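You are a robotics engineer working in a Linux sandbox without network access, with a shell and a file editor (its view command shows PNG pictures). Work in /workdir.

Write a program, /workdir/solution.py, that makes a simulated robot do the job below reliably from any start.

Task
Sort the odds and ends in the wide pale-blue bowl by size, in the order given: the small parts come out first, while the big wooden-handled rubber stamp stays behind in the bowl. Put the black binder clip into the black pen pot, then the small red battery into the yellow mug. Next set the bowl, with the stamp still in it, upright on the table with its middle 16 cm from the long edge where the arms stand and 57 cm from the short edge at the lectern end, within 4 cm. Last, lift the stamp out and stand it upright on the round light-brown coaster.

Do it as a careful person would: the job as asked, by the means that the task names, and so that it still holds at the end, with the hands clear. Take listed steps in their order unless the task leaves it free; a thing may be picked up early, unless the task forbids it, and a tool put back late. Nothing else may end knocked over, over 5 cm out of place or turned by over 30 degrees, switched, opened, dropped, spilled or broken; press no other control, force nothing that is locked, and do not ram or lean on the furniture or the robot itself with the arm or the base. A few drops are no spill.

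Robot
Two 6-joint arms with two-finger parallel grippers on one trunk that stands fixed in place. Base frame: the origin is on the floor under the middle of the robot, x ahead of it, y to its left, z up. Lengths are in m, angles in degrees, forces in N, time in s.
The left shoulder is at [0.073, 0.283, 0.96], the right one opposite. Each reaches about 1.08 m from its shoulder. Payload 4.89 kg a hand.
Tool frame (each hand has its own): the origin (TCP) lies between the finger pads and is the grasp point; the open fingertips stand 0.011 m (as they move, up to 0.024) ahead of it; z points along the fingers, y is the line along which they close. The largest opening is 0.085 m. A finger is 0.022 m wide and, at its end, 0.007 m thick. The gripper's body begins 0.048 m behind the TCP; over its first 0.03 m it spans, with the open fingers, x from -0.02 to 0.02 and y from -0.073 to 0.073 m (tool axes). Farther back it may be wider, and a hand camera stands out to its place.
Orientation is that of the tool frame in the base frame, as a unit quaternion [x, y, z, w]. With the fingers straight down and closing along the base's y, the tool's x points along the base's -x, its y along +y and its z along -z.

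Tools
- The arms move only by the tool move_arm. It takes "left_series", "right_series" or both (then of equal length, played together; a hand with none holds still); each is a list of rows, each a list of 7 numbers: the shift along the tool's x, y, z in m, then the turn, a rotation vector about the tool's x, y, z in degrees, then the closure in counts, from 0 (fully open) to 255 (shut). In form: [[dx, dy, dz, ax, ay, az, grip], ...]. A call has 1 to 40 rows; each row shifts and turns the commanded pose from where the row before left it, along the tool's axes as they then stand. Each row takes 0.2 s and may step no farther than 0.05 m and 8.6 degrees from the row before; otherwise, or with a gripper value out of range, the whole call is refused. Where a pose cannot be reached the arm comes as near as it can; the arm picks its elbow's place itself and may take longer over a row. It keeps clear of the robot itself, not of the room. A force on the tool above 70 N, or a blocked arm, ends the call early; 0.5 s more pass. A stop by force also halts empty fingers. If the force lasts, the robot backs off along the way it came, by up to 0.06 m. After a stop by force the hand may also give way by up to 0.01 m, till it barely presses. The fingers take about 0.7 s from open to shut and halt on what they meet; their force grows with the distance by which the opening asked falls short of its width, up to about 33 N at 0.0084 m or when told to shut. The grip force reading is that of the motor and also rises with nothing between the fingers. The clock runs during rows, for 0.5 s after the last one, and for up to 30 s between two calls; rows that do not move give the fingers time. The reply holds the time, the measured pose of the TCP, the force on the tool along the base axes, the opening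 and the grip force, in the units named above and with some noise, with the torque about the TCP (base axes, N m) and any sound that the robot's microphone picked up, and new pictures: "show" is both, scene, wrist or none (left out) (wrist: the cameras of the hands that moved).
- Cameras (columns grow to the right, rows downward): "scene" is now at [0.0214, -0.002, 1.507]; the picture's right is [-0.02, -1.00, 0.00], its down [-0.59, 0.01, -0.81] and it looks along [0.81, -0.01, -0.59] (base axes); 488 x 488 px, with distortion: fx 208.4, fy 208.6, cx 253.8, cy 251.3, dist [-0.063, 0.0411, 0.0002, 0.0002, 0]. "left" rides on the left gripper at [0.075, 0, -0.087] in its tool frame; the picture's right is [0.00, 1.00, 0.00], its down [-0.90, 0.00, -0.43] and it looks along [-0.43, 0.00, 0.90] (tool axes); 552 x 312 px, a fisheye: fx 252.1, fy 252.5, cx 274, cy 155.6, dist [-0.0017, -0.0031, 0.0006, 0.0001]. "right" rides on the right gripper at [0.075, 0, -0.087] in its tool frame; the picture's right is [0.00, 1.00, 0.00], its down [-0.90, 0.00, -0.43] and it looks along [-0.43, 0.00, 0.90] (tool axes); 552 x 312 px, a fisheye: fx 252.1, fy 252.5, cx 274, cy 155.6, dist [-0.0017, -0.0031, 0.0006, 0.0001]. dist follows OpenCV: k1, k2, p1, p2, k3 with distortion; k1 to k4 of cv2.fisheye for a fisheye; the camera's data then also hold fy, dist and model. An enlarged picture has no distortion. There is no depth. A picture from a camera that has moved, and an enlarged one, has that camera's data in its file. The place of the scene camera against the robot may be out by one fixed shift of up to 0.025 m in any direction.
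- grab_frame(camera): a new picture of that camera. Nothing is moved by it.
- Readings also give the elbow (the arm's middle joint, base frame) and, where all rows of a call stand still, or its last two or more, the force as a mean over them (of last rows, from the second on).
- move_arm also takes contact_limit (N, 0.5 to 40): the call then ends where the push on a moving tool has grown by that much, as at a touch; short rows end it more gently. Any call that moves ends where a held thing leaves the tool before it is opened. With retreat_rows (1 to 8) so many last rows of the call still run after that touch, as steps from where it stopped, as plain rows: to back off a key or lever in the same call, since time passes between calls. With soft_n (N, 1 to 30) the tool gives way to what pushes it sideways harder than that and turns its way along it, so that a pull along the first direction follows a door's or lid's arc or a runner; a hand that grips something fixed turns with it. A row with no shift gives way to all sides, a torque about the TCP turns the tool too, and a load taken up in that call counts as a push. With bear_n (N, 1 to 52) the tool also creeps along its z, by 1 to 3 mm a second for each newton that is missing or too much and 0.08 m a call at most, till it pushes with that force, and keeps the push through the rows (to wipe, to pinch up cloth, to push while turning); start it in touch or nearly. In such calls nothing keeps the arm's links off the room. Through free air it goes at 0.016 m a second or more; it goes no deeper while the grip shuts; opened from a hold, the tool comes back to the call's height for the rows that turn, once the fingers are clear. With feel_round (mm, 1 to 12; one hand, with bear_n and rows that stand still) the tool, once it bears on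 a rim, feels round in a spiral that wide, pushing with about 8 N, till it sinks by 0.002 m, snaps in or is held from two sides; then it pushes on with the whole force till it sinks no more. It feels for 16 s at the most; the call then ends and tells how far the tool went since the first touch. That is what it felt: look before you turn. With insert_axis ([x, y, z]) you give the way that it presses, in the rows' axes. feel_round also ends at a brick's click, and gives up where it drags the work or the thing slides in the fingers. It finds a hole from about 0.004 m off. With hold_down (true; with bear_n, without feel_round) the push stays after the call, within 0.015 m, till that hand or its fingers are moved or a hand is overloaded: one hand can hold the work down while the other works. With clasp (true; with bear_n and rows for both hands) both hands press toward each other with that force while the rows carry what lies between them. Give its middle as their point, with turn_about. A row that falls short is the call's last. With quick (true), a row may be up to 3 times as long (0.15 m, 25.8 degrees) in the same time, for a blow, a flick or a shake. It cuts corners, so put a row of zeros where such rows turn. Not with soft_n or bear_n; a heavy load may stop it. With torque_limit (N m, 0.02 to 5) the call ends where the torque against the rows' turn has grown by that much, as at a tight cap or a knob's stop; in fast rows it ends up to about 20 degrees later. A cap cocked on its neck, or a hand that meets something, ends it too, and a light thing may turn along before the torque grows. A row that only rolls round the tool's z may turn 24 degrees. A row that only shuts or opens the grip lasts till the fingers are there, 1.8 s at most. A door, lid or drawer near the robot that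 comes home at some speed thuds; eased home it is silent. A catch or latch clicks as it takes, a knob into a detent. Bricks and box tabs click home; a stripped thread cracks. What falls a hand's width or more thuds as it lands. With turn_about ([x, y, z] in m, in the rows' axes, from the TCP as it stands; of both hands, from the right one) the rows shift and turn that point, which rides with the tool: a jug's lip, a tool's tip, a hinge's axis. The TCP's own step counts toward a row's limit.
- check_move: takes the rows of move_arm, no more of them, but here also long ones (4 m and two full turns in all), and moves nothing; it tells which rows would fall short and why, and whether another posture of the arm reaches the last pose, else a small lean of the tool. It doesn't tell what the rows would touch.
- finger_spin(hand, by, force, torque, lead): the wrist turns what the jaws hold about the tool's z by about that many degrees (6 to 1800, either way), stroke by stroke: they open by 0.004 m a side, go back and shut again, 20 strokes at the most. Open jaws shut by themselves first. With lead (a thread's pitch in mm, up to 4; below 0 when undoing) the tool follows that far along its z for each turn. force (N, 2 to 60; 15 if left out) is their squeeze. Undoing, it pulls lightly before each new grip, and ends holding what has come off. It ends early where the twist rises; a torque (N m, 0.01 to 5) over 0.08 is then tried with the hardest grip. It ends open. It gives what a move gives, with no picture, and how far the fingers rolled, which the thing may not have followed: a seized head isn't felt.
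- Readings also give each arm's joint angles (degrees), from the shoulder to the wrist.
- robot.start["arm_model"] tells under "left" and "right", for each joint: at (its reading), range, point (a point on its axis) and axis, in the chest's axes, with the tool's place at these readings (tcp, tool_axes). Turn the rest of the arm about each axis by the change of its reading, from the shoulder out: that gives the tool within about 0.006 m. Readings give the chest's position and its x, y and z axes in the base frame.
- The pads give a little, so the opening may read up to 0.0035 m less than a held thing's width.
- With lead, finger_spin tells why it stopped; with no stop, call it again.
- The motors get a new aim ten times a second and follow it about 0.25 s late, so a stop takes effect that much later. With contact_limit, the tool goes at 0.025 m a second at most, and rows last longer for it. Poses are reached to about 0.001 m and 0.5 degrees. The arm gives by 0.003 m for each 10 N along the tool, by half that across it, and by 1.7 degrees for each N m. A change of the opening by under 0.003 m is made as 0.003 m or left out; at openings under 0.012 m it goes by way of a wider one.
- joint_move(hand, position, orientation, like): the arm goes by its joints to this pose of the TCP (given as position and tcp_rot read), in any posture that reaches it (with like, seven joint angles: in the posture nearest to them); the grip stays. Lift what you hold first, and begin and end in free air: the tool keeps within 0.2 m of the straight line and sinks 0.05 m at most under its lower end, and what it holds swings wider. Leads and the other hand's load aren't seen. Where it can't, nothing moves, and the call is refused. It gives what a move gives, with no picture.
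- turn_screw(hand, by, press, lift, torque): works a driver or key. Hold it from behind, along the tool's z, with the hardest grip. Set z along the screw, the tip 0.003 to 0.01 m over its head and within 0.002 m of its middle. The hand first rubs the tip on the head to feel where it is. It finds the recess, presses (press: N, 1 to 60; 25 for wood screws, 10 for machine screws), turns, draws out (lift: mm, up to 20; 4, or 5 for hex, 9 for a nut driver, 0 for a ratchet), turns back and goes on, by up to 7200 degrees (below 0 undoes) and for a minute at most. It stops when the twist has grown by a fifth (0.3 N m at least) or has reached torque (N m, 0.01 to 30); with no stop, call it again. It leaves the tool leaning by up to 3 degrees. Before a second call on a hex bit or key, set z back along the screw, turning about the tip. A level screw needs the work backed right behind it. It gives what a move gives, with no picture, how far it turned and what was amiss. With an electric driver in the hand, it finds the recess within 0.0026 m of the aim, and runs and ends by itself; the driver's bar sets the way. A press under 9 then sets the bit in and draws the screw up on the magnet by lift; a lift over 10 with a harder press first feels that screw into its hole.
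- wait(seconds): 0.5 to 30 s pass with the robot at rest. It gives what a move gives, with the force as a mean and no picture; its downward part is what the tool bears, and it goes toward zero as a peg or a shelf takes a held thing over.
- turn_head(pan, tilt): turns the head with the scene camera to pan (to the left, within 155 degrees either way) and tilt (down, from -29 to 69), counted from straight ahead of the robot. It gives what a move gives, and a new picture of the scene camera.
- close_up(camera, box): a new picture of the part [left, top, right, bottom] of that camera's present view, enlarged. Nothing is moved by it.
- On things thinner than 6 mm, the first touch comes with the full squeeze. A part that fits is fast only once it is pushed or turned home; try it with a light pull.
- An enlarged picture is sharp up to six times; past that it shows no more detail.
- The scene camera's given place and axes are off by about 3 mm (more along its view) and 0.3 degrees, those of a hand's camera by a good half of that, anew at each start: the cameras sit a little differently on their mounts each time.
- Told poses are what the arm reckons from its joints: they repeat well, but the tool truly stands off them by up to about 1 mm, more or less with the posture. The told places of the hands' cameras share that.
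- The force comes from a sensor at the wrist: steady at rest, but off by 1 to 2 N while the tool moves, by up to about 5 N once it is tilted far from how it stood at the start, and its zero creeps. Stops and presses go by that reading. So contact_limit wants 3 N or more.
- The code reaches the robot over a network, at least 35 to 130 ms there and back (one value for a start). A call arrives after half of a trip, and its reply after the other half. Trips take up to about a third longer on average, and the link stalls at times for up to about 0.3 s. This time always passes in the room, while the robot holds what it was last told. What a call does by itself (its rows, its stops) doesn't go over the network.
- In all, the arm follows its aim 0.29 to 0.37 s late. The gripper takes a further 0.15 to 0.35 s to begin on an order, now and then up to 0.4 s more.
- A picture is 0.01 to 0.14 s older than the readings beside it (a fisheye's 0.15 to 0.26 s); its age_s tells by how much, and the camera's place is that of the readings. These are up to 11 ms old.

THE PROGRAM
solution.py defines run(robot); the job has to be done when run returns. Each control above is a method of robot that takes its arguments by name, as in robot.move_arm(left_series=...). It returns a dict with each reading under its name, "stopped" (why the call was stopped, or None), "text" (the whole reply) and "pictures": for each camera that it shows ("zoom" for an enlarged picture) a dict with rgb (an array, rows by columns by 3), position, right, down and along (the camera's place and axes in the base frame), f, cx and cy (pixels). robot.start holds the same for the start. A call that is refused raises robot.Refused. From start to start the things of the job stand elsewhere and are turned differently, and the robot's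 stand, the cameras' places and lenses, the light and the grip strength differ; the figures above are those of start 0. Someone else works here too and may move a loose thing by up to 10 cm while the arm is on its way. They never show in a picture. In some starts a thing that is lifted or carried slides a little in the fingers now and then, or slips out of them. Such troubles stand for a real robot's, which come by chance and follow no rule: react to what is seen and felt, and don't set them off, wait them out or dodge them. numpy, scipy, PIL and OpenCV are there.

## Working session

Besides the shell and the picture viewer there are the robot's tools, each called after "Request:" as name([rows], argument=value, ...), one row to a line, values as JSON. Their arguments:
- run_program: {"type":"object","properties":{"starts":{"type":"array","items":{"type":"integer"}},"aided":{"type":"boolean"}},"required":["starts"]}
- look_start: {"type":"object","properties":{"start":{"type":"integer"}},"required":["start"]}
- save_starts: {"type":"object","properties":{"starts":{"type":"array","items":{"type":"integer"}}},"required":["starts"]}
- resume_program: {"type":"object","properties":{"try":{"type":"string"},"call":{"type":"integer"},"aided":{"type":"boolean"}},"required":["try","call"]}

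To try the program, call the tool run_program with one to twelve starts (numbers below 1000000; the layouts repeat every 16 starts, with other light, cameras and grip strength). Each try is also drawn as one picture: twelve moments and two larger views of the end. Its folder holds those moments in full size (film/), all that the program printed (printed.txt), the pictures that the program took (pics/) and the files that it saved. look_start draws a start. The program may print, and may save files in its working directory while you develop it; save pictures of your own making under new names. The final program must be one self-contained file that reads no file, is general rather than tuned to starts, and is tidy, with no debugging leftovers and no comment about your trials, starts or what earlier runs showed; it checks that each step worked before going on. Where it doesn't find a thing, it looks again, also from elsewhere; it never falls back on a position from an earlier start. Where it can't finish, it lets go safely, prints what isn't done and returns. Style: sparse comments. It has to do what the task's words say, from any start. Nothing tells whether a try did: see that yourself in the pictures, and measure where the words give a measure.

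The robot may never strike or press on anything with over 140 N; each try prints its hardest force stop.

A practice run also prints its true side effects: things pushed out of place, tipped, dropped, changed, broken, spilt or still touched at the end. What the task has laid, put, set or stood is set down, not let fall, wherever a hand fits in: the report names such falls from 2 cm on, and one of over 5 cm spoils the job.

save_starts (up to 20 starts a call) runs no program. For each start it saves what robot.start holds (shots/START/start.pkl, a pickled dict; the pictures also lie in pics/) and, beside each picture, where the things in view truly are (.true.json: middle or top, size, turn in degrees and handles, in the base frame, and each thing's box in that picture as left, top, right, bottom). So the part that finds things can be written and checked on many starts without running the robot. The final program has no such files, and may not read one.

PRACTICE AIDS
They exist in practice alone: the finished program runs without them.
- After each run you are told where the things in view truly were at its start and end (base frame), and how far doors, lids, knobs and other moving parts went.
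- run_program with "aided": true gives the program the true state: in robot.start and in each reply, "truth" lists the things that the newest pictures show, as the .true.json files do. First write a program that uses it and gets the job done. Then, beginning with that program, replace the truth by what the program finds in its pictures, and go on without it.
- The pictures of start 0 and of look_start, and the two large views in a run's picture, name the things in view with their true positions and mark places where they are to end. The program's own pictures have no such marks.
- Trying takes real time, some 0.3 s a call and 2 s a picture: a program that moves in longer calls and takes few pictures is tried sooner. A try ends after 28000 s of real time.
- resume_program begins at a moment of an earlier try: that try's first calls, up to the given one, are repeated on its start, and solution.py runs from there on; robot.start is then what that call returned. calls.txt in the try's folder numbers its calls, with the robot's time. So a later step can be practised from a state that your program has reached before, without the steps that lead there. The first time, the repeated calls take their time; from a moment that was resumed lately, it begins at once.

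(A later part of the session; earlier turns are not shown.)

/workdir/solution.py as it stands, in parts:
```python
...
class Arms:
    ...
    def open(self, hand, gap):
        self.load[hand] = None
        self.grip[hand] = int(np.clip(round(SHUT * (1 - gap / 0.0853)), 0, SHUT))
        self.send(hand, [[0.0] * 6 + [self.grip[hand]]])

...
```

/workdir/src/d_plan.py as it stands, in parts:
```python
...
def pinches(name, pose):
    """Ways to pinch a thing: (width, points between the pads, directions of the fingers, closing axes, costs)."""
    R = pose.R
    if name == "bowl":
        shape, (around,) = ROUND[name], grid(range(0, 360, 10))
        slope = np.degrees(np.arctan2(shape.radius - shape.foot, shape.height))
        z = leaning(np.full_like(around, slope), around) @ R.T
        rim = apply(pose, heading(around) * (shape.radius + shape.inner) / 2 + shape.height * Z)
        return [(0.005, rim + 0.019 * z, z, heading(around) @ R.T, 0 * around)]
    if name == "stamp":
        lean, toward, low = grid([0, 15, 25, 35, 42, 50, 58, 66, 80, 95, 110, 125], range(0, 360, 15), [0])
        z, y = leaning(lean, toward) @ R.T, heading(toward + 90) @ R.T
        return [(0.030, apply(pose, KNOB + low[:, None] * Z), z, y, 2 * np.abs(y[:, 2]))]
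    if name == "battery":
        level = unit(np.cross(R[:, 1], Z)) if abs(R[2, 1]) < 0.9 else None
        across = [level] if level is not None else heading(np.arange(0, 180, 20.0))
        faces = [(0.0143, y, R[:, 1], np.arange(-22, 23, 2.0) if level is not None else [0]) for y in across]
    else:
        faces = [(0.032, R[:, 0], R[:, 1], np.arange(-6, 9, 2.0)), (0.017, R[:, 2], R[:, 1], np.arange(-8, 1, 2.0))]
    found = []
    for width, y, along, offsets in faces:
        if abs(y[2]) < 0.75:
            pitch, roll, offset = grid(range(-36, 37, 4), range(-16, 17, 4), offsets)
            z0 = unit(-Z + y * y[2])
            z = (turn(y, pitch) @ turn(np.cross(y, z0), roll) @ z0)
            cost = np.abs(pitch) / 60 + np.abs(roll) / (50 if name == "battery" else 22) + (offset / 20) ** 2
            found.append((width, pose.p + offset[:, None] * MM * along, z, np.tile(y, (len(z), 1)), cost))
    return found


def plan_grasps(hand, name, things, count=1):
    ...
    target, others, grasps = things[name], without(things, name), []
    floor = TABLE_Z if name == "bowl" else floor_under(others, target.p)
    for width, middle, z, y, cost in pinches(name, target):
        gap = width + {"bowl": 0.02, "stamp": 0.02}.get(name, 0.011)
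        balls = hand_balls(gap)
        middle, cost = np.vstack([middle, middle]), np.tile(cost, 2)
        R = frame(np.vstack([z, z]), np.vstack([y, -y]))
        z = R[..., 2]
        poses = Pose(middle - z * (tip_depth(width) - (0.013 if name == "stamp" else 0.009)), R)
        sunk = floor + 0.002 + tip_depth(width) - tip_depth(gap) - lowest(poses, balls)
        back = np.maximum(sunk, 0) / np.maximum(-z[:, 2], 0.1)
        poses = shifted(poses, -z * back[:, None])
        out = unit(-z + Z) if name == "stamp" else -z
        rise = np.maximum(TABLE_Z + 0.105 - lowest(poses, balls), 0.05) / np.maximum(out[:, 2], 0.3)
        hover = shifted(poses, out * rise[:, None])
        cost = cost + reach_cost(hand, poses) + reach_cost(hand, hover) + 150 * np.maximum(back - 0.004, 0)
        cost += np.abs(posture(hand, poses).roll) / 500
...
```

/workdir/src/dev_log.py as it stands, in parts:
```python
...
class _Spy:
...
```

Request:
run_program(starts=[1,2,3,4,5,6], aided=true)

```text
start 1: the program ran to its end; ended at 189 s after 103 calls; force stops 0; side effects: none; picture: runs/007_start1/film.png
truly, at the start (base frame, m): binder clip middle [0.85, 0.038, 0.762], turned -1.0 degrees; pen pot middle [0.936, 0.223, 0.799], turned -140.0 degrees; rechargeable cell middle [0.841, -0.016, 0.761], turned 0.0 degrees; mug middle [0.777, -0.301, 0.797], turned -142.0 degrees; rinsing bowl middle [0.85, 0.0, 0.783], turned 0.0 degrees; meeting table top [0.94, -0.243, 0.75], turned 0.0 degrees; rubber stamp middle [0.881, -0.005, 0.792], turned 0.0 degrees; coaster middle [1.032, 0.036, 0.753], turned 173.0 degrees; water glass middle [0.71, 0.43, 0.81], turned 0.0 degrees
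truly, at the end (base frame, m): binder clip middle [0.931, 0.229, 0.762], turned 49.0 degrees; pen pot middle [0.936, 0.223, 0.799], turned -140.0 degrees; rechargeable cell middle [0.787, -0.291, 0.764], turned -34.0 degrees; mug middle [0.777, -0.301, 0.797], turned -142.0 degrees; rinsing bowl middle [0.741, 0.208, 0.783], turned -2.0 degrees; meeting table top [0.94, -0.243, 0.75], turned 0.0 degrees; rubber stamp middle [1.032, 0.035, 0.794], turned -70.0 degrees; coaster middle [1.032, 0.036, 0.753], turned 173.0 degrees; speech length dial middle [1.09, -0.102, 0.814], turned to 0.0 degrees (shut 0.0, open 180.0); evaluation form middle [1.18, 0.11, 0.75], its own corners [[1.102, 0.212, 0.75], [1.11, 0.002, 0.75], [1.258, 0.008, 0.751], [1.25, 0.218, 0.751]], 100% lying open; speech timer middle [1.12, -0.19, 0.793], turned -90.0 degrees; tall glass middle [0.93, -0.25, 0.825], turned 0.0 degrees; timing report middle [1.12, 0.335, 0.75], its own corners [[1.22, 0.254, 0.75], [1.23, 0.401, 0.75], [1.02, 0.416, 0.75], [1.01, 0.269, 0.75]], 100% lying open; start and stop key middle [1.09, -0.242, 0.808], slid to -0.0 (shut 0.0, open 0.002); timer power switch middle [1.041, -0.284, 0.775], slid to 0.0 (shut 0.0, open 0.012); reset key middle [1.09, -0.288, 0.808], slid to -0.0 (shut 0.0, open 0.002)
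truly, parts that move: speech length dial turns from 0 (shut) to 180 (open) degrees: 0 at the start, 0 to 0 on the way, 0 at the end; timer power switch slides from 0 (shut) to 12 (open) mm: 0 at the start, 0 to 0 on the way, 0 at the end; start and stop key slides from 0 (shut) to 2 (open) mm: -0 at the start, -0 to -0 on the way, -0 at the end; reset key slides from 0 (shut) to 2 (open) mm: -0 at the start, -0 to -0 on the way, -0 at the end; phone stopwatch key slides from 0 (shut) to 1 (open) mm: -0 at the start, -0 to -0 on the way, -0 at the end
clip score 6.5 touch False gap 0.0321 38.6
    held [ 9.  0. 18.] -1.0 0 0.0321 38.6
    held [ 9. -0. 17.] -1.0 0 0.0321 41.0
    held [ 9.  1. 17.] -50.0 20 0.0321 44.2
    held [ 9. -0. 17.] 50.0 1 0.0321 48.5
    held [ 9. -0. 18.] 50.0 1 0.0321 52.2
touch False [0.933, 0.226, 0.815]
battery score 5.0 touch False gap 0.0143 87.5
    held [-23.   0.  23.] 0.0 90 0.0143 87.5
    held [-22.  -0.  23.] 0.0 90 0.0143 89.9
    held [-23.  -1.  22.] -11.0 96 0.0143 92.8
    held [-22.   0.  22.] -33.0 118 0.0143 95.2
    held [-22.   0.  23.] -32.0 118 0.0143 99.5
touch False [0.794, -0.286, 0.803]
   ~ moved bowl [0.85, 0.0, 0.783] -> [0.847, 0.001, 0.783] -2.0 0 call 73 move_arm 133.0
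   ~ moved stamp [0.881, -0.005, 0.792] -> [0.878, -0.005, 0.793] -2.0 0 call 73 move_arm 133.0
bowl score 7.0 touch False gap 0.0051 133.0
    held [  3. -72.  49.] -2.0 0 0.0051 133.0
    held [  3. -72.  49.] -2.0 0 0.0051 135.0
    held [  2. -71.  48.] -2.0 0 0.0051 138.9
touch True [ 0.      0.     -0.0002]
    held [  2. -71.  49.] -2.0 0 0.0051 140.8
stamp score 6.9 touch False gap 0.0297 169.3
    held [13. -0. 29.] -2.0 0 0.0297 169.3
lean 35.0
    held [14. -1. 30.] -2.0 0 0.0297 171.7
    held [13. -0. 31.] -70.0 0 0.0297 177.0
touch True [-0.00042551  0.00019997  0.0008    ]
    held [12. -1. 30.] -70.0 0 0.0297 179.3

start 2: the program ran to its end; ended at 193 s after 103 calls; force stops 0; side effects: none; picture: runs/007_start2/film.png
truly, at the start (base frame, m): binder clip middle [0.8, 0.088, 0.762], turned -1.0 degrees; pen pot middle [0.968, 0.235, 0.799], turned -48.0 degrees; rechargeable cell middle [0.791, 0.034, 0.761], turned 0.0 degrees; mug middle [0.644, -0.323, 0.797], turned -44.0 degrees; rinsing bowl middle [0.8, 0.05, 0.783], turned 0.0 degrees; meeting table top [0.89, -0.192, 0.75], turned 0.0 degrees; rubber stamp middle [0.831, 0.045, 0.792], turned 0.0 degrees; coaster middle [0.97, 0.101, 0.753], turned 71.0 degrees; water glass middle [0.66, 0.48, 0.81], turned 0.0 degrees
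truly, at the end (base frame, m): binder clip middle [0.964, 0.243, 0.776], turned 24.0 degrees; pen pot middle [0.968, 0.235, 0.799], turned -48.0 degrees; rechargeable cell middle [0.631, -0.312, 0.764], turned -33.0 degrees; mug middle [0.644, -0.324, 0.797], turned -44.0 degrees; rinsing bowl middle [0.691, 0.259, 0.783], turned -4.0 degrees; meeting table top [0.89, -0.192, 0.75], turned 0.0 degrees; rubber stamp middle [0.97, 0.101, 0.794], turned 100.0 degrees; coaster middle [0.97, 0.101, 0.753], turned 71.0 degrees; speech length dial middle [1.04, -0.052, 0.814], turned to 0.0 degrees (shut 0.0, open 180.0); evaluation form middle [1.13, 0.16, 0.75], its own corners [[1.052, 0.262, 0.75], [1.06, 0.052, 0.75], [1.208, 0.058, 0.751], [1.2, 0.268, 0.751]], 100% lying open; timing report middle [1.07, 0.385, 0.75], its own corners [[1.17, 0.304, 0.75], [1.18, 0.451, 0.75], [0.97, 0.466, 0.75], [0.96, 0.319, 0.75]], 100% lying open; speech timer middle [1.07, -0.14, 0.793], turned -90.0 degrees; tall glass middle [0.88, -0.2, 0.825], turned 0.0 degrees; start and stop key middle [1.04, -0.192, 0.808], slid to -0.0 (shut 0.0, open 0.002); timer power switch middle [0.991, -0.234, 0.775], slid to 0.0 (shut 0.0, open 0.012); reset key middle [1.04, -0.238, 0.808], slid to -0.0 (shut 0.0, open 0.002)
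truly, parts that move: speech length dial turns from 0 (shut) to 180 (open) degrees: 0 at the start, 0 to 0 on the way, 0 at the end; start and stop key slides from 0 (shut) to 2 (open) mm: -0 at the start, -0 to -0 on the way, -0 at the end; timer power switch slides from 0 (shut) to 12 (open) mm: 0 at the start, 0 to 0 on the way, 0 at the end; reset key slides from 0 (shut) to 2 (open) mm: -0 at the start, -0 to -0 on the way, -0 at the end
clip score 6.5 touch False gap 0.032 38.2
    held [ 9.  0. 17.] -1.0 0 0.032 38.2
    held [ 8. -1. 17.] -1.0 0 0.032 40.8
    held [ 9.  1. 16.] -50.0 20 0.032 45.5
    held [ 9. -0. 16.] 30.0 8 0.032 49.6
    held [ 8.  0. 16.] 30.0 8 0.032 53.1
touch False [0.966, 0.238, 0.817]
battery score 5.1 touch False gap 0.0145 90.2
    held [-23.  -1.  22.] 0.0 90 0.0145 90.2
    held [-23.   0.  22.] 0.0 90 0.0145 92.7
    held [-23.   0.  23.] -10.0 96 0.0145 96.1
    held [-22.   0.  22.] -33.0 118 0.0145 98.6
    held [-22.  -1.  22.] -32.0 118 0.0145 103.0
touch False [0.633, -0.307, 0.803]
   ~ moved bowl [0.8, 0.05, 0.783] -> [0.804, 0.046, 0.784] -4.0 1 call 73 move_arm 134.3
   ~ moved stamp [0.831, 0.045, 0.792] -> [0.835, 0.036, 0.793] -11.0 1 call 73 move_arm 134.3
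bowl score 7.0 touch False gap 0.0027 134.3
    held [-5. 71. 47.] -4.0 1 0.0027 134.3
    held [-5. 71. 47.] -4.0 1 0.0027 136.4
    held [-5. 71. 48.] -4.0 1 0.0027 140.6
touch True [ 1.e-04 -3.e-04  3.e-04]
    held [-5. 71. 48.] -4.0 1 0.0027 142.6
stamp score 7.0 touch False gap 0.0299 175.9
    held [-13.  -0.  29.] -12.0 0 0.0299 175.9
lean 34.999999999999986
    held [-13.  -0.  29.] -12.0 0 0.0299 178.4
    held [-13.   0.  30.] 100.0 1 0.0299 183.5
touch True [ 0.00045921  0.00059184 -0.0001    ]
    held [-12.  -0.  29.] 100.0 0 0.0299 186.0

start 3: the program ran to its end; ended at 183 s after 101 calls; force stops 0; side effects: none; picture: runs/007_start3/film.png
truly, at the start (base frame, m): binder clip middle [0.75, 0.138, 0.762], turned -1.0 degrees; pen pot middle [0.837, 0.418, 0.799], turned 93.0 degrees; rechargeable cell middle [0.741, 0.084, 0.761], turned 0.0 degrees; mug middle [0.669, -0.093, 0.797], turned -98.0 degrees; rinsing bowl middle [0.75, 0.1, 0.783], turned 0.0 degrees; meeting table top [0.84, -0.143, 0.75], turned 0.0 degrees; rubber stamp middle [0.781, 0.095, 0.792], turned 0.0 degrees; coaster middle [0.931, 0.188, 0.753], turned -173.0 degrees; tall glass middle [0.83, -0.15, 0.825], turned 0.0 degrees; water glass middle [0.61, 0.53, 0.81], turned 0.0 degrees
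truly, at the end (base frame, m): binder clip middle [0.835, 0.42, 0.762], turned 7.0 degrees; pen pot middle [0.836, 0.418, 0.799], turned 93.0 degrees; rechargeable cell middle [0.668, -0.073, 0.764], turned 28.0 degrees; mug middle [0.67, -0.093, 0.797], turned -98.0 degrees; rinsing bowl middle [0.64, 0.308, 0.783], turned 0.0 degrees; meeting table top [0.84, -0.143, 0.75], turned 0.0 degrees; rubber stamp middle [0.931, 0.188, 0.794], turned 120.0 degrees; coaster middle [0.931, 0.188, 0.753], turned -173.0 degrees; evaluation form middle [1.08, 0.21, 0.75], its own corners [[1.002, 0.312, 0.75], [1.01, 0.102, 0.75], [1.158, 0.108, 0.751], [1.15, 0.318, 0.751]], 100% lying open; timing report middle [1.02, 0.435, 0.75], its own corners [[1.12, 0.354, 0.75], [1.13, 0.501, 0.75], [0.92, 0.516, 0.75], [0.91, 0.369, 0.75]], 100% lying open; speech length dial middle [0.99, -0.002, 0.814], turned to 0.0 degrees (shut 0.0, open 180.0); speech timer middle [1.02, -0.09, 0.793], turned -90.0 degrees; start and stop key middle [0.99, -0.142, 0.808], slid to -0.0 (shut 0.0, open 0.002); bell plunger middle [0.6, -0.75, 0.809], slid to -0.0 (shut 0.0, open 0.006); water glass middle [0.61, 0.53, 0.81], turned 0.0 degrees; tall glass middle [0.83, -0.15, 0.825], turned 0.0 degrees
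truly, parts that move: bell plunger slides from 0 (shut) to 6 (open) mm: -0 at the start, -0 to -0 on the way, -0 at the end; speech length dial turns from 0 (shut) to 180 (open) degrees: 0 at the start, 0 to 0 on the way, 0 at the end; start and stop key slides from 0 (shut) to 2 (open) mm: -0 at the start, -0 to -0 on the way, -0 at the end; timer power switch slides from 0 (shut) to 12 (open) mm: 0 at the start, 0 to 0 on the way, 0 at the end; reset key slides from 0 (shut) to 2 (open) mm: -0 at the start, -0 to -0 on the way, -0 at the end; phone stopwatch key slides from 0 (shut) to 1 (open) mm: -0 at the start, -0 to -0 on the way, -0 at the end
clip score 6.4 touch False gap 0.032 37.4
    held [ 8. -1. 18.] -1.0 0 0.032 37.4
    held [ 8. -0. 17.] -1.0 0 0.032 39.9
    held [ 7. -0. 21.] 10.0 25 0.032 43.0
    held [ 7. -0. 22.] 10.0 13 0.032 45.2
    held [ 7. -1. 22.] 10.0 13 0.032 49.0
touch False [0.835, 0.421, 0.81]
battery score 5.1 touch False gap 0.0143 82.5
    held [-23.  -0.  23.] 0.0 90 0.0143 82.5
    held [-23.  -1.  22.] 0.0 90 0.0143 84.9
    held [-23.   0.  23.] 9.0 96 0.0143 87.4
    held [-23.  -0.  22.] 28.0 118 0.0143 89.9
    held [-23.  -0.  23.] 27.0 119 0.0143 94.3
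touch False [0.669, -0.071, 0.803]
bowl score 7.0 touch False gap 0.0029 127.7
    held [  1. -71.  47.] 0.0 1 0.0029 127.7
    held [  1. -72.  46.] 0.0 1 0.0029 129.7
    held [  1. -71.  47.] 0.0 1 0.0029 133.7
touch True [ 1.11022302e-16 -1.00000000e-04 -2.00000000e-04]
    held [  1. -71.  47.] 0.0 1 0.0029 135.7
stamp score 7.0 touch False gap 0.0299 166.7
    held [-13.   0.  29.] 0.0 0 0.0299 166.7
lean 34.999999999999986
    held [-19.  -1.  38.] 0.0 1 0.0299 169.2
    held [-19.   0.  38.] 120.0 1 0.0299 174.5
touch True [ 0.00010359 -0.00082917  0.0107    ]
    held [-19.   0.  37.] 120.0 1 0.0299 176.4

start 4: the program ran to its end; ended at 181 s after 103 calls; force stops 0; side effects: stamp tipped; rubber stamp was let fall 4 cm into its place; picture: runs/007_start4/film.png
truly, at the start (base frame, m): binder clip middle [0.8, 0.088, 0.762], turned -1.0 degrees; pen pot middle [0.857, 0.442, 0.799], turned -100.0 degrees; rechargeable cell middle [0.791, 0.034, 0.761], turned 0.0 degrees; mug middle [0.643, -0.114, 0.797], turned -145.0 degrees; rinsing bowl middle [0.8, 0.05, 0.783], turned 0.0 degrees; meeting table top [0.89, -0.192, 0.75], turned 0.0 degrees; rubber stamp middle [0.831, 0.045, 0.792], turned 0.0 degrees; coaster middle [0.99, 0.055, 0.753], turned 0.0 degrees; water glass middle [0.66, 0.48, 0.81], turned 0.0 degrees
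truly, at the end (base frame, m): binder clip middle [0.86, 0.447, 0.762], turned -9.0 degrees; pen pot middle [0.858, 0.441, 0.799], turned -100.0 degrees; rechargeable cell middle [0.677, 0.234, 0.761], turned 32.0 degrees; mug middle [0.643, -0.114, 0.797], turned -145.0 degrees; rinsing bowl middle [0.698, 0.261, 0.783], turned -7.0 degrees; meeting table top [0.89, -0.192, 0.75], turned 0.0 degrees; rubber stamp middle [0.727, 0.295, 0.791], turned 0.0 degrees; coaster middle [0.99, 0.055, 0.753], turned 0.0 degrees; water glass middle [0.66, 0.48, 0.81], turned 0.0 degrees; agenda middle [0.66, 0.632, 0.75], its own corners [[0.562, 0.549, 0.751], [0.771, 0.567, 0.75], [0.758, 0.715, 0.75], [0.549, 0.697, 0.75]], 100% lying open
truly, parts that move: speech length dial turns from 0 (shut) to 180 (open) degrees: 0 at the start, 0 to 0 on the way, 0 at the end; start and stop key slides from 0 (shut) to 2 (open) mm: -0 at the start, -0 to -0 on the way, -0 at the end; timer power switch slides from 0 (shut) to 12 (open) mm: 0 at the start, 0 to 0 on the way, 0 at the end; reset key slides from 0 (shut) to 2 (open) mm: -0 at the start, -0 to -0 on the way, -0 at the end
ch False [0.859, 0.445, 0.815]
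battery score 5.1 touch False gap 0.0143 82.7
    held [-23.  -0.  22.] 0.0 90 0.0143 82.7
   ~ stopped 51 stopped in row 5 (right hand): the held thing left the tool; the commanded pose is now the measured one
LOST battery 84.2 [0.4204, 0.4998, 1.1004] [0.7988, 0.0048, 0.8666] {'name': 'rechargeable cell', 'centre': [0.773, 0.011, 0.761], 'size': [0.014, 0.014, 0.05], 'yaw': -145.0, 'tilt': 90, 'foot_top_z': [0.751, 0.771]}
{'name': 'rechargeable cell', 'centre': [0.773, 0.011, 0.761], 'size': [0.014, 0.014, 0.05], 'yaw': -145.0, 'tilt': 90, 'foot_top_z': [0.751, 0.771]}
{'name': 'rechargeable cell', 'centre': [0.773, 0.011, 0.761], 'size': [0.014, 0.014, 0.05], 'yaw': -145.0, 'tilt': 90, 'foot_top_z': [0.751, 0.771]}
   ~ moved battery [0.773, 0.011, 0.761] -> [0.774, 0.009, 0.762] -147.0 90 call 72 move_arm 125.1
   ~ moved bowl [0.8, 0.05, 0.783] -> [0.805, 0.046, 0.784] -4.0 1 call 72 move_arm 125.1
   ~ moved stamp [0.831, 0.045, 0.792] -> [0.836, 0.039, 0.793] -6.0 1 call 72 move_arm 125.1
bowl score 7.0 touch False gap 0.0028 125.1
    held [-5. 72. 47.] -4.0 1 0.0028 125.1
   ~ moved battery [0.774, 0.009, 0.762] -> [0.781, 0.014, 0.762] -146.0 90 call 74 move_arm 127.0
    held [-5. 71. 68.] -5.0 0 0.0028 127.0
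   ~ moved battery [0.781, 0.014, 0.762] -> [0.685, 0.24, 0.762] 34.0 90 call 75 move_arm 131.9
    held [-4. 71. 68.] -4.0 1 0.0032 131.9
touch True [ 0.0005 -0.0002  0.0187]
    held [-5. 72. 67.] -4.0 0 0.0028 133.0
stamp score 7.0 touch False gap 0.0301 162.6
    held [-11.   1.  30.] -7.0 0 0.0301 162.6
lean 35.0
   ~ moved battery [0.685, 0.241, 0.761] -> [0.677, 0.234, 0.761] 32.0 90 call 93 move_arm 164.5
   ~ moved bowl [0.692, 0.264, 0.783] -> [0.698, 0.261, 0.783] -7.0 0 call 93 move_arm 164.5
   ~ stopped 93 stopped in row 7 (left hand): the held thing left the tool; the commanded pose is now the measured one
LOST stamp 164.5 [0.7299, 0.2577, 0.9018] [0.4203, -0.4994, 1.1008] {'name': 'rubber stamp', 'centre': [0.727, 0.295, 0.791], 'size': [0.062, 0.03, 0.077], 'yaw': 0.0, 'tilt': 44, 'foot_top_z': [0.753, 0.829], 'handles': [[0.727, 0.31, 0.807]]}
{'name': 'rubber stamp', 'centre': [0.727, 0.295, 0.791], 'size': [0.062, 0.03, 0.077], 'yaw': 0.0, 'tilt': 44, 'foot_top_z': [0.753, 0.829], 'handles': [[0.727, 0.31, 0.807]]}
{'name': 'rubber stamp', 'centre': [0.727, 0.295, 0.791], 'size': [0.062, 0.03, 0.077], 'yaw': 0.0, 'tilt': 44, 'foot_top_z': [0.753, 0.829], 'handles': [[0.727, 0.31, 0.807]]}

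start 5: the program ran to its end; ended at 184 s after 102 calls; force stops 0; side effects: none; picture: runs/007_start5/film.png
truly, at the start (base frame, m): binder clip middle [0.75, 0.138, 0.762], turned -1.0 degrees; pen pot middle [0.852, 0.378, 0.799], turned -176.0 degrees; rechargeable cell middle [0.741, 0.084, 0.761], turned 0.0 degrees; mug middle [0.535, -0.025, 0.797], turned 114.0 degrees; rinsing bowl middle [0.75, 0.1, 0.783], turned 0.0 degrees; meeting table top [0.84, -0.143, 0.75], turned 0.0 degrees; rubber stamp middle [0.781, 0.095, 0.792], turned 0.0 degrees; coaster middle [0.938, 0.244, 0.753], turned -81.0 degrees; water glass middle [0.61, 0.53, 0.81], turned 0.0 degrees
truly, at the end (base frame, m): binder clip middle [0.847, 0.384, 0.762], turned 49.0 degrees; pen pot middle [0.853, 0.379, 0.799], turned -176.0 degrees; rechargeable cell middle [0.551, -0.042, 0.764], turned 31.0 degrees; mug middle [0.535, -0.025, 0.797], turned 114.0 degrees; rinsing bowl middle [0.64, 0.308, 0.783], turned 0.0 degrees; meeting table top [0.84, -0.143, 0.75], turned 0.0 degrees; rubber stamp middle [0.937, 0.244, 0.794], turned 124.0 degrees; coaster middle [0.938, 0.244, 0.753], turned -81.0 degrees; timing report middle [1.02, 0.435, 0.75], its own corners [[1.12, 0.354, 0.75], [1.13, 0.501, 0.75], [0.92, 0.516, 0.75], [0.91, 0.369, 0.75]], 100% lying open; evaluation form middle [1.08, 0.21, 0.75], its own corners [[1.002, 0.312, 0.75], [1.01, 0.102, 0.75], [1.158, 0.108, 0.751], [1.15, 0.318, 0.751]], 100% lying open; speech length dial middle [0.99, -0.002, 0.814], turned to 0.0 degrees (shut 0.0, open 180.0); water glass middle [0.61, 0.53, 0.81], turned 0.0 degrees; sugar sachet middle [0.765, 0.625, 0.752], turned -35.0 degrees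; bell plunger middle [0.6, -0.75, 0.809], slid to -0.0 (shut 0.0, open 0.006); speech timer middle [1.02, -0.09, 0.793], turned -90.0 degrees; wooden gavel middle [0.846, 0.73, 0.786], turned 0.0 degrees
truly, parts that move: bell plunger slides from 0 (shut) to 6 (open) mm: -0 at the start, -0 to -0 on the way, -0 at the end; speech length dial turns from 0 (shut) to 180 (open) degrees: 0 at the start, 0 to 0 on the way, 0 at the end; start and stop key slides from 0 (shut) to 2 (open) mm: -0 at the start, -0 to -0 on the way, -0 at the end; timer power switch slides from 0 (shut) to 12 (open) mm: 0 at the start, 0 to 0 on the way, 0 at the end; reset key slides from 0 (shut) to 2 (open) mm: -0 at the start, -0 to -0 on the way, -0 at the end; phone stopwatch key slides from 0 (shut) to 1 (open) mm: -0 at the start, -0 to -0 on the way, -0 at the end
clip score 6.4 touch False gap 0.032 39.2
    held [ 9.  0. 17.] -1.0 0 0.032 39.2
    held [ 9. -0. 17.] -1.0 0 0.032 41.6
    held [ 9.  0. 17.] 10.0 20 0.032 44.5
    held [ 8. -0. 17.] 50.0 8 0.032 47.4
    held [ 9. -0. 17.] 50.0 8 0.032 51.2
touch False [0.849, 0.382, 0.815]
battery score 5.1 touch False gap 0.0144 84.7
    held [-24.  -0.  23.] 0.0 90 0.0144 84.7
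    held [-23.   1.  23.] 0.0 90 0.0144 87.1
    held [-23.   0.  22.] 9.0 98 0.0144 90.2
    held [-23.  -0.  21.] 26.0 120 0.0144 92.8
    held [-24.  -0.  21.] 27.0 120 0.0144 97.2
touch False [0.54, -0.037, 0.803]
   ~ moved stamp [0.781, 0.095, 0.792] -> [0.781, 0.097, 0.793] 0.0 0 call 73 move_arm 129.7
bowl score 7.0 touch False gap 0.0028 129.7
    held [ -0. -71.  48.] 0.0 0 0.0028 129.7
    held [ -0. -71.  47.] 0.0 1 0.0028 131.7
    held [ -0. -71.  47.] 0.0 0 0.0028 135.6
touch True [-0.0011 -0.0007 -0.0003]
    held [ -0. -71.  46.] 0.0 1 0.0028 137.6
stamp score 7.0 touch False gap 0.03 167.2
    held [-14.  -0.  29.] 0.0 0 0.03 167.2
lean 34.999999999999986
    held [-14.  -0.  29.] 4.0 1 0.03 169.7
    held [-14.   0.  29.] 124.0 1 0.03 174.9
touch True [-0.00024019  0.00020026  0.0006    ]
    held [-15.  -0.  29.] 124.0 0 0.03 177.2

start 6: the program ran to its end; ended at 188 s after 100 calls; force stops 0; side effects: none; picture: runs/007_start6/film.png
truly, at the start (base frame, m): binder clip middle [0.85, 0.088, 0.762], turned -1.0 degrees; pen pot middle [0.92, 0.419, 0.799], turned 22.0 degrees; rechargeable cell middle [0.841, 0.034, 0.761], turned 0.0 degrees; mug middle [0.634, -0.315, 0.797], turned -11.0 degrees; rinsing bowl middle [0.85, 0.05, 0.783], turned 0.0 degrees; meeting table top [0.94, -0.192, 0.75], turned 0.0 degrees; rubber stamp middle [0.881, 0.045, 0.792], turned 0.0 degrees; coaster middle [1.021, 0.105, 0.753], turned -41.0 degrees; water glass middle [0.71, 0.48, 0.81], turned 0.0 degrees
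truly, at the end (base frame, m): binder clip middle [0.915, 0.425, 0.762], turned 53.0 degrees; pen pot middle [0.921, 0.42, 0.799], turned 22.0 degrees; rechargeable cell middle [0.627, -0.317, 0.764], turned -28.0 degrees; mug middle [0.633, -0.315, 0.797], turned -11.0 degrees; rinsing bowl middle [0.737, 0.254, 0.783], turned -4.0 degrees; meeting table top [0.94, -0.192, 0.75], turned 0.0 degrees; rubber stamp middle [1.021, 0.105, 0.794], turned 0.0 degrees; coaster middle [1.021, 0.105, 0.753], turned -41.0 degrees; speech length dial middle [1.09, -0.052, 0.814], turned to 0.0 degrees (shut 0.0, open 180.0); evaluation form middle [1.18, 0.16, 0.75], its own corners [[1.102, 0.262, 0.75], [1.11, 0.052, 0.75], [1.258, 0.058, 0.751], [1.25, 0.268, 0.751]], 100% lying open; tall glass middle [0.93, -0.2, 0.825], turned 0.0 degrees; speech timer middle [1.12, -0.14, 0.793], turned -90.0 degrees; start and stop key middle [1.09, -0.192, 0.808], slid to -0.0 (shut 0.0, open 0.002); timing report middle [1.12, 0.385, 0.75], its own corners [[1.22, 0.304, 0.75], [1.23, 0.451, 0.75], [1.02, 0.466, 0.75], [1.01, 0.319, 0.75]], 100% lying open; timer power switch middle [1.041, -0.234, 0.775], slid to 0.0 (shut 0.0, open 0.012); reset key middle [1.09, -0.238, 0.808], slid to -0.0 (shut 0.0, open 0.002)
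truly, parts that move: speech length dial turns from 0 (shut) to 180 (open) degrees: 0 at the start, 0 to 0 on the way, 0 at the end; start and stop key slides from 0 (shut) to 2 (open) mm: -0 at the start, -0 to -0 on the way, -0 at the end; timer power switch slides from 0 (shut) to 12 (open) mm: 0 at the start, 0 to 0 on the way, 0 at the end; reset key slides from 0 (shut) to 2 (open) mm: -0 at the start, -0 to -0 on the way, -0 at the end; phone stopwatch key slides from 0 (shut) to 1 (open) mm: -0 at the start, -0 to -0 on the way, -0 at the end
clip score 6.5 touch False gap 0.032 37.9
    held [ 8.  0. 17.] -1.0 0 0.032 37.9
    held [ 8.  0. 17.] -1.0 0 0.032 40.4
    held [ 8. -0. 17.] -10.0 20 0.032 43.7
    held [ 8.  0. 17.] 50.0 8 0.032 47.1
    held [ 8.  1. 17.] 50.0 8 0.032 51.0
touch False [0.917, 0.423, 0.815]
battery score 4.0 touch False gap 0.0144 85.9
    held [-24.   1.  22.] 0.0 90 0.0144 85.9
    held [-23.   0.  22.] 0.0 89 0.0144 88.4
    held [-22.   1.  22.] -10.0 96 0.0144 91.9
    held [-24.   0.  21.] -32.0 118 0.0144 94.5
    held [-23.   1.  21.] -32.0 118 0.0144 98.9
touch False [0.618, -0.307, 0.804]
   ~ moved bowl [0.85, 0.05, 0.783] -> [0.847, 0.052, 0.783] -2.0 0 call 71 move_arm 131.0
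   ~ moved stamp [0.881, 0.045, 0.792] -> [0.878, 0.046, 0.793] -3.0 0 call 71 move_arm 131.0
bowl score 7.0 touch False gap 0.0052 131.0
    held [  3. -71.  48.] -2.0 0 0.0052 131.0
    held [  2. -71.  48.] -2.0 0 0.0052 133.1
    held [  4. -70.  69.] -3.0 0 0.0049 137.0
touch True [-0.0007 -0.0005  0.0206]
    held [  4. -71.  70.] -4.0 0 0.0049 138.2
stamp score 6.9 touch False gap 0.0295 169.5
    held [13. -0. 30.] -10.0 0 0.0295 169.5
lean 35.0
    held [13.  0. 30.] -10.0 0 0.0295 172.0
    held [12.  0. 30.] 0.0 0 0.0295 176.1
touch True [ 3.72888012e-07 -2.91309202e-04 -4.00000000e-04]
    held [12. -0. 29.] 0.0 0 0.0295 178.5
```

```bash
cd /workdir
sed -i 's/rim + 0.019 \* z/rim + 0.029 * z/; s/(0.013 if name == "stamp" else 0.009)/(0.024 if name == "stamp" else 0.009)/' src/d_plan.py
cat >> src/dev_log.py <<'E'
import builtins as _b
_out = []
def print(*a):
    if not _out: _out.append(open('out.txt', 'w'))
    _b.print(*a, file=_out[0], flush=True)
E
cat src/{a_head,b_geom,d_plan,e_arms,dev_log,stage1}.py > solution.py; python3 -c "import solution"; grep -h -A3 "clip score" runs/007_start4/printed.txt
```

```text
clip score 6.5 touch False gap 0.0318 37.9
    held [ 8.  1. 17.] -1.0 0 0.0318 37.9
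    held [ 8.  1. 17.] -1.0 1 0.0318 40.2
    held [ 8.  0. 17.] 10.0 20 0.0318 43.6
```

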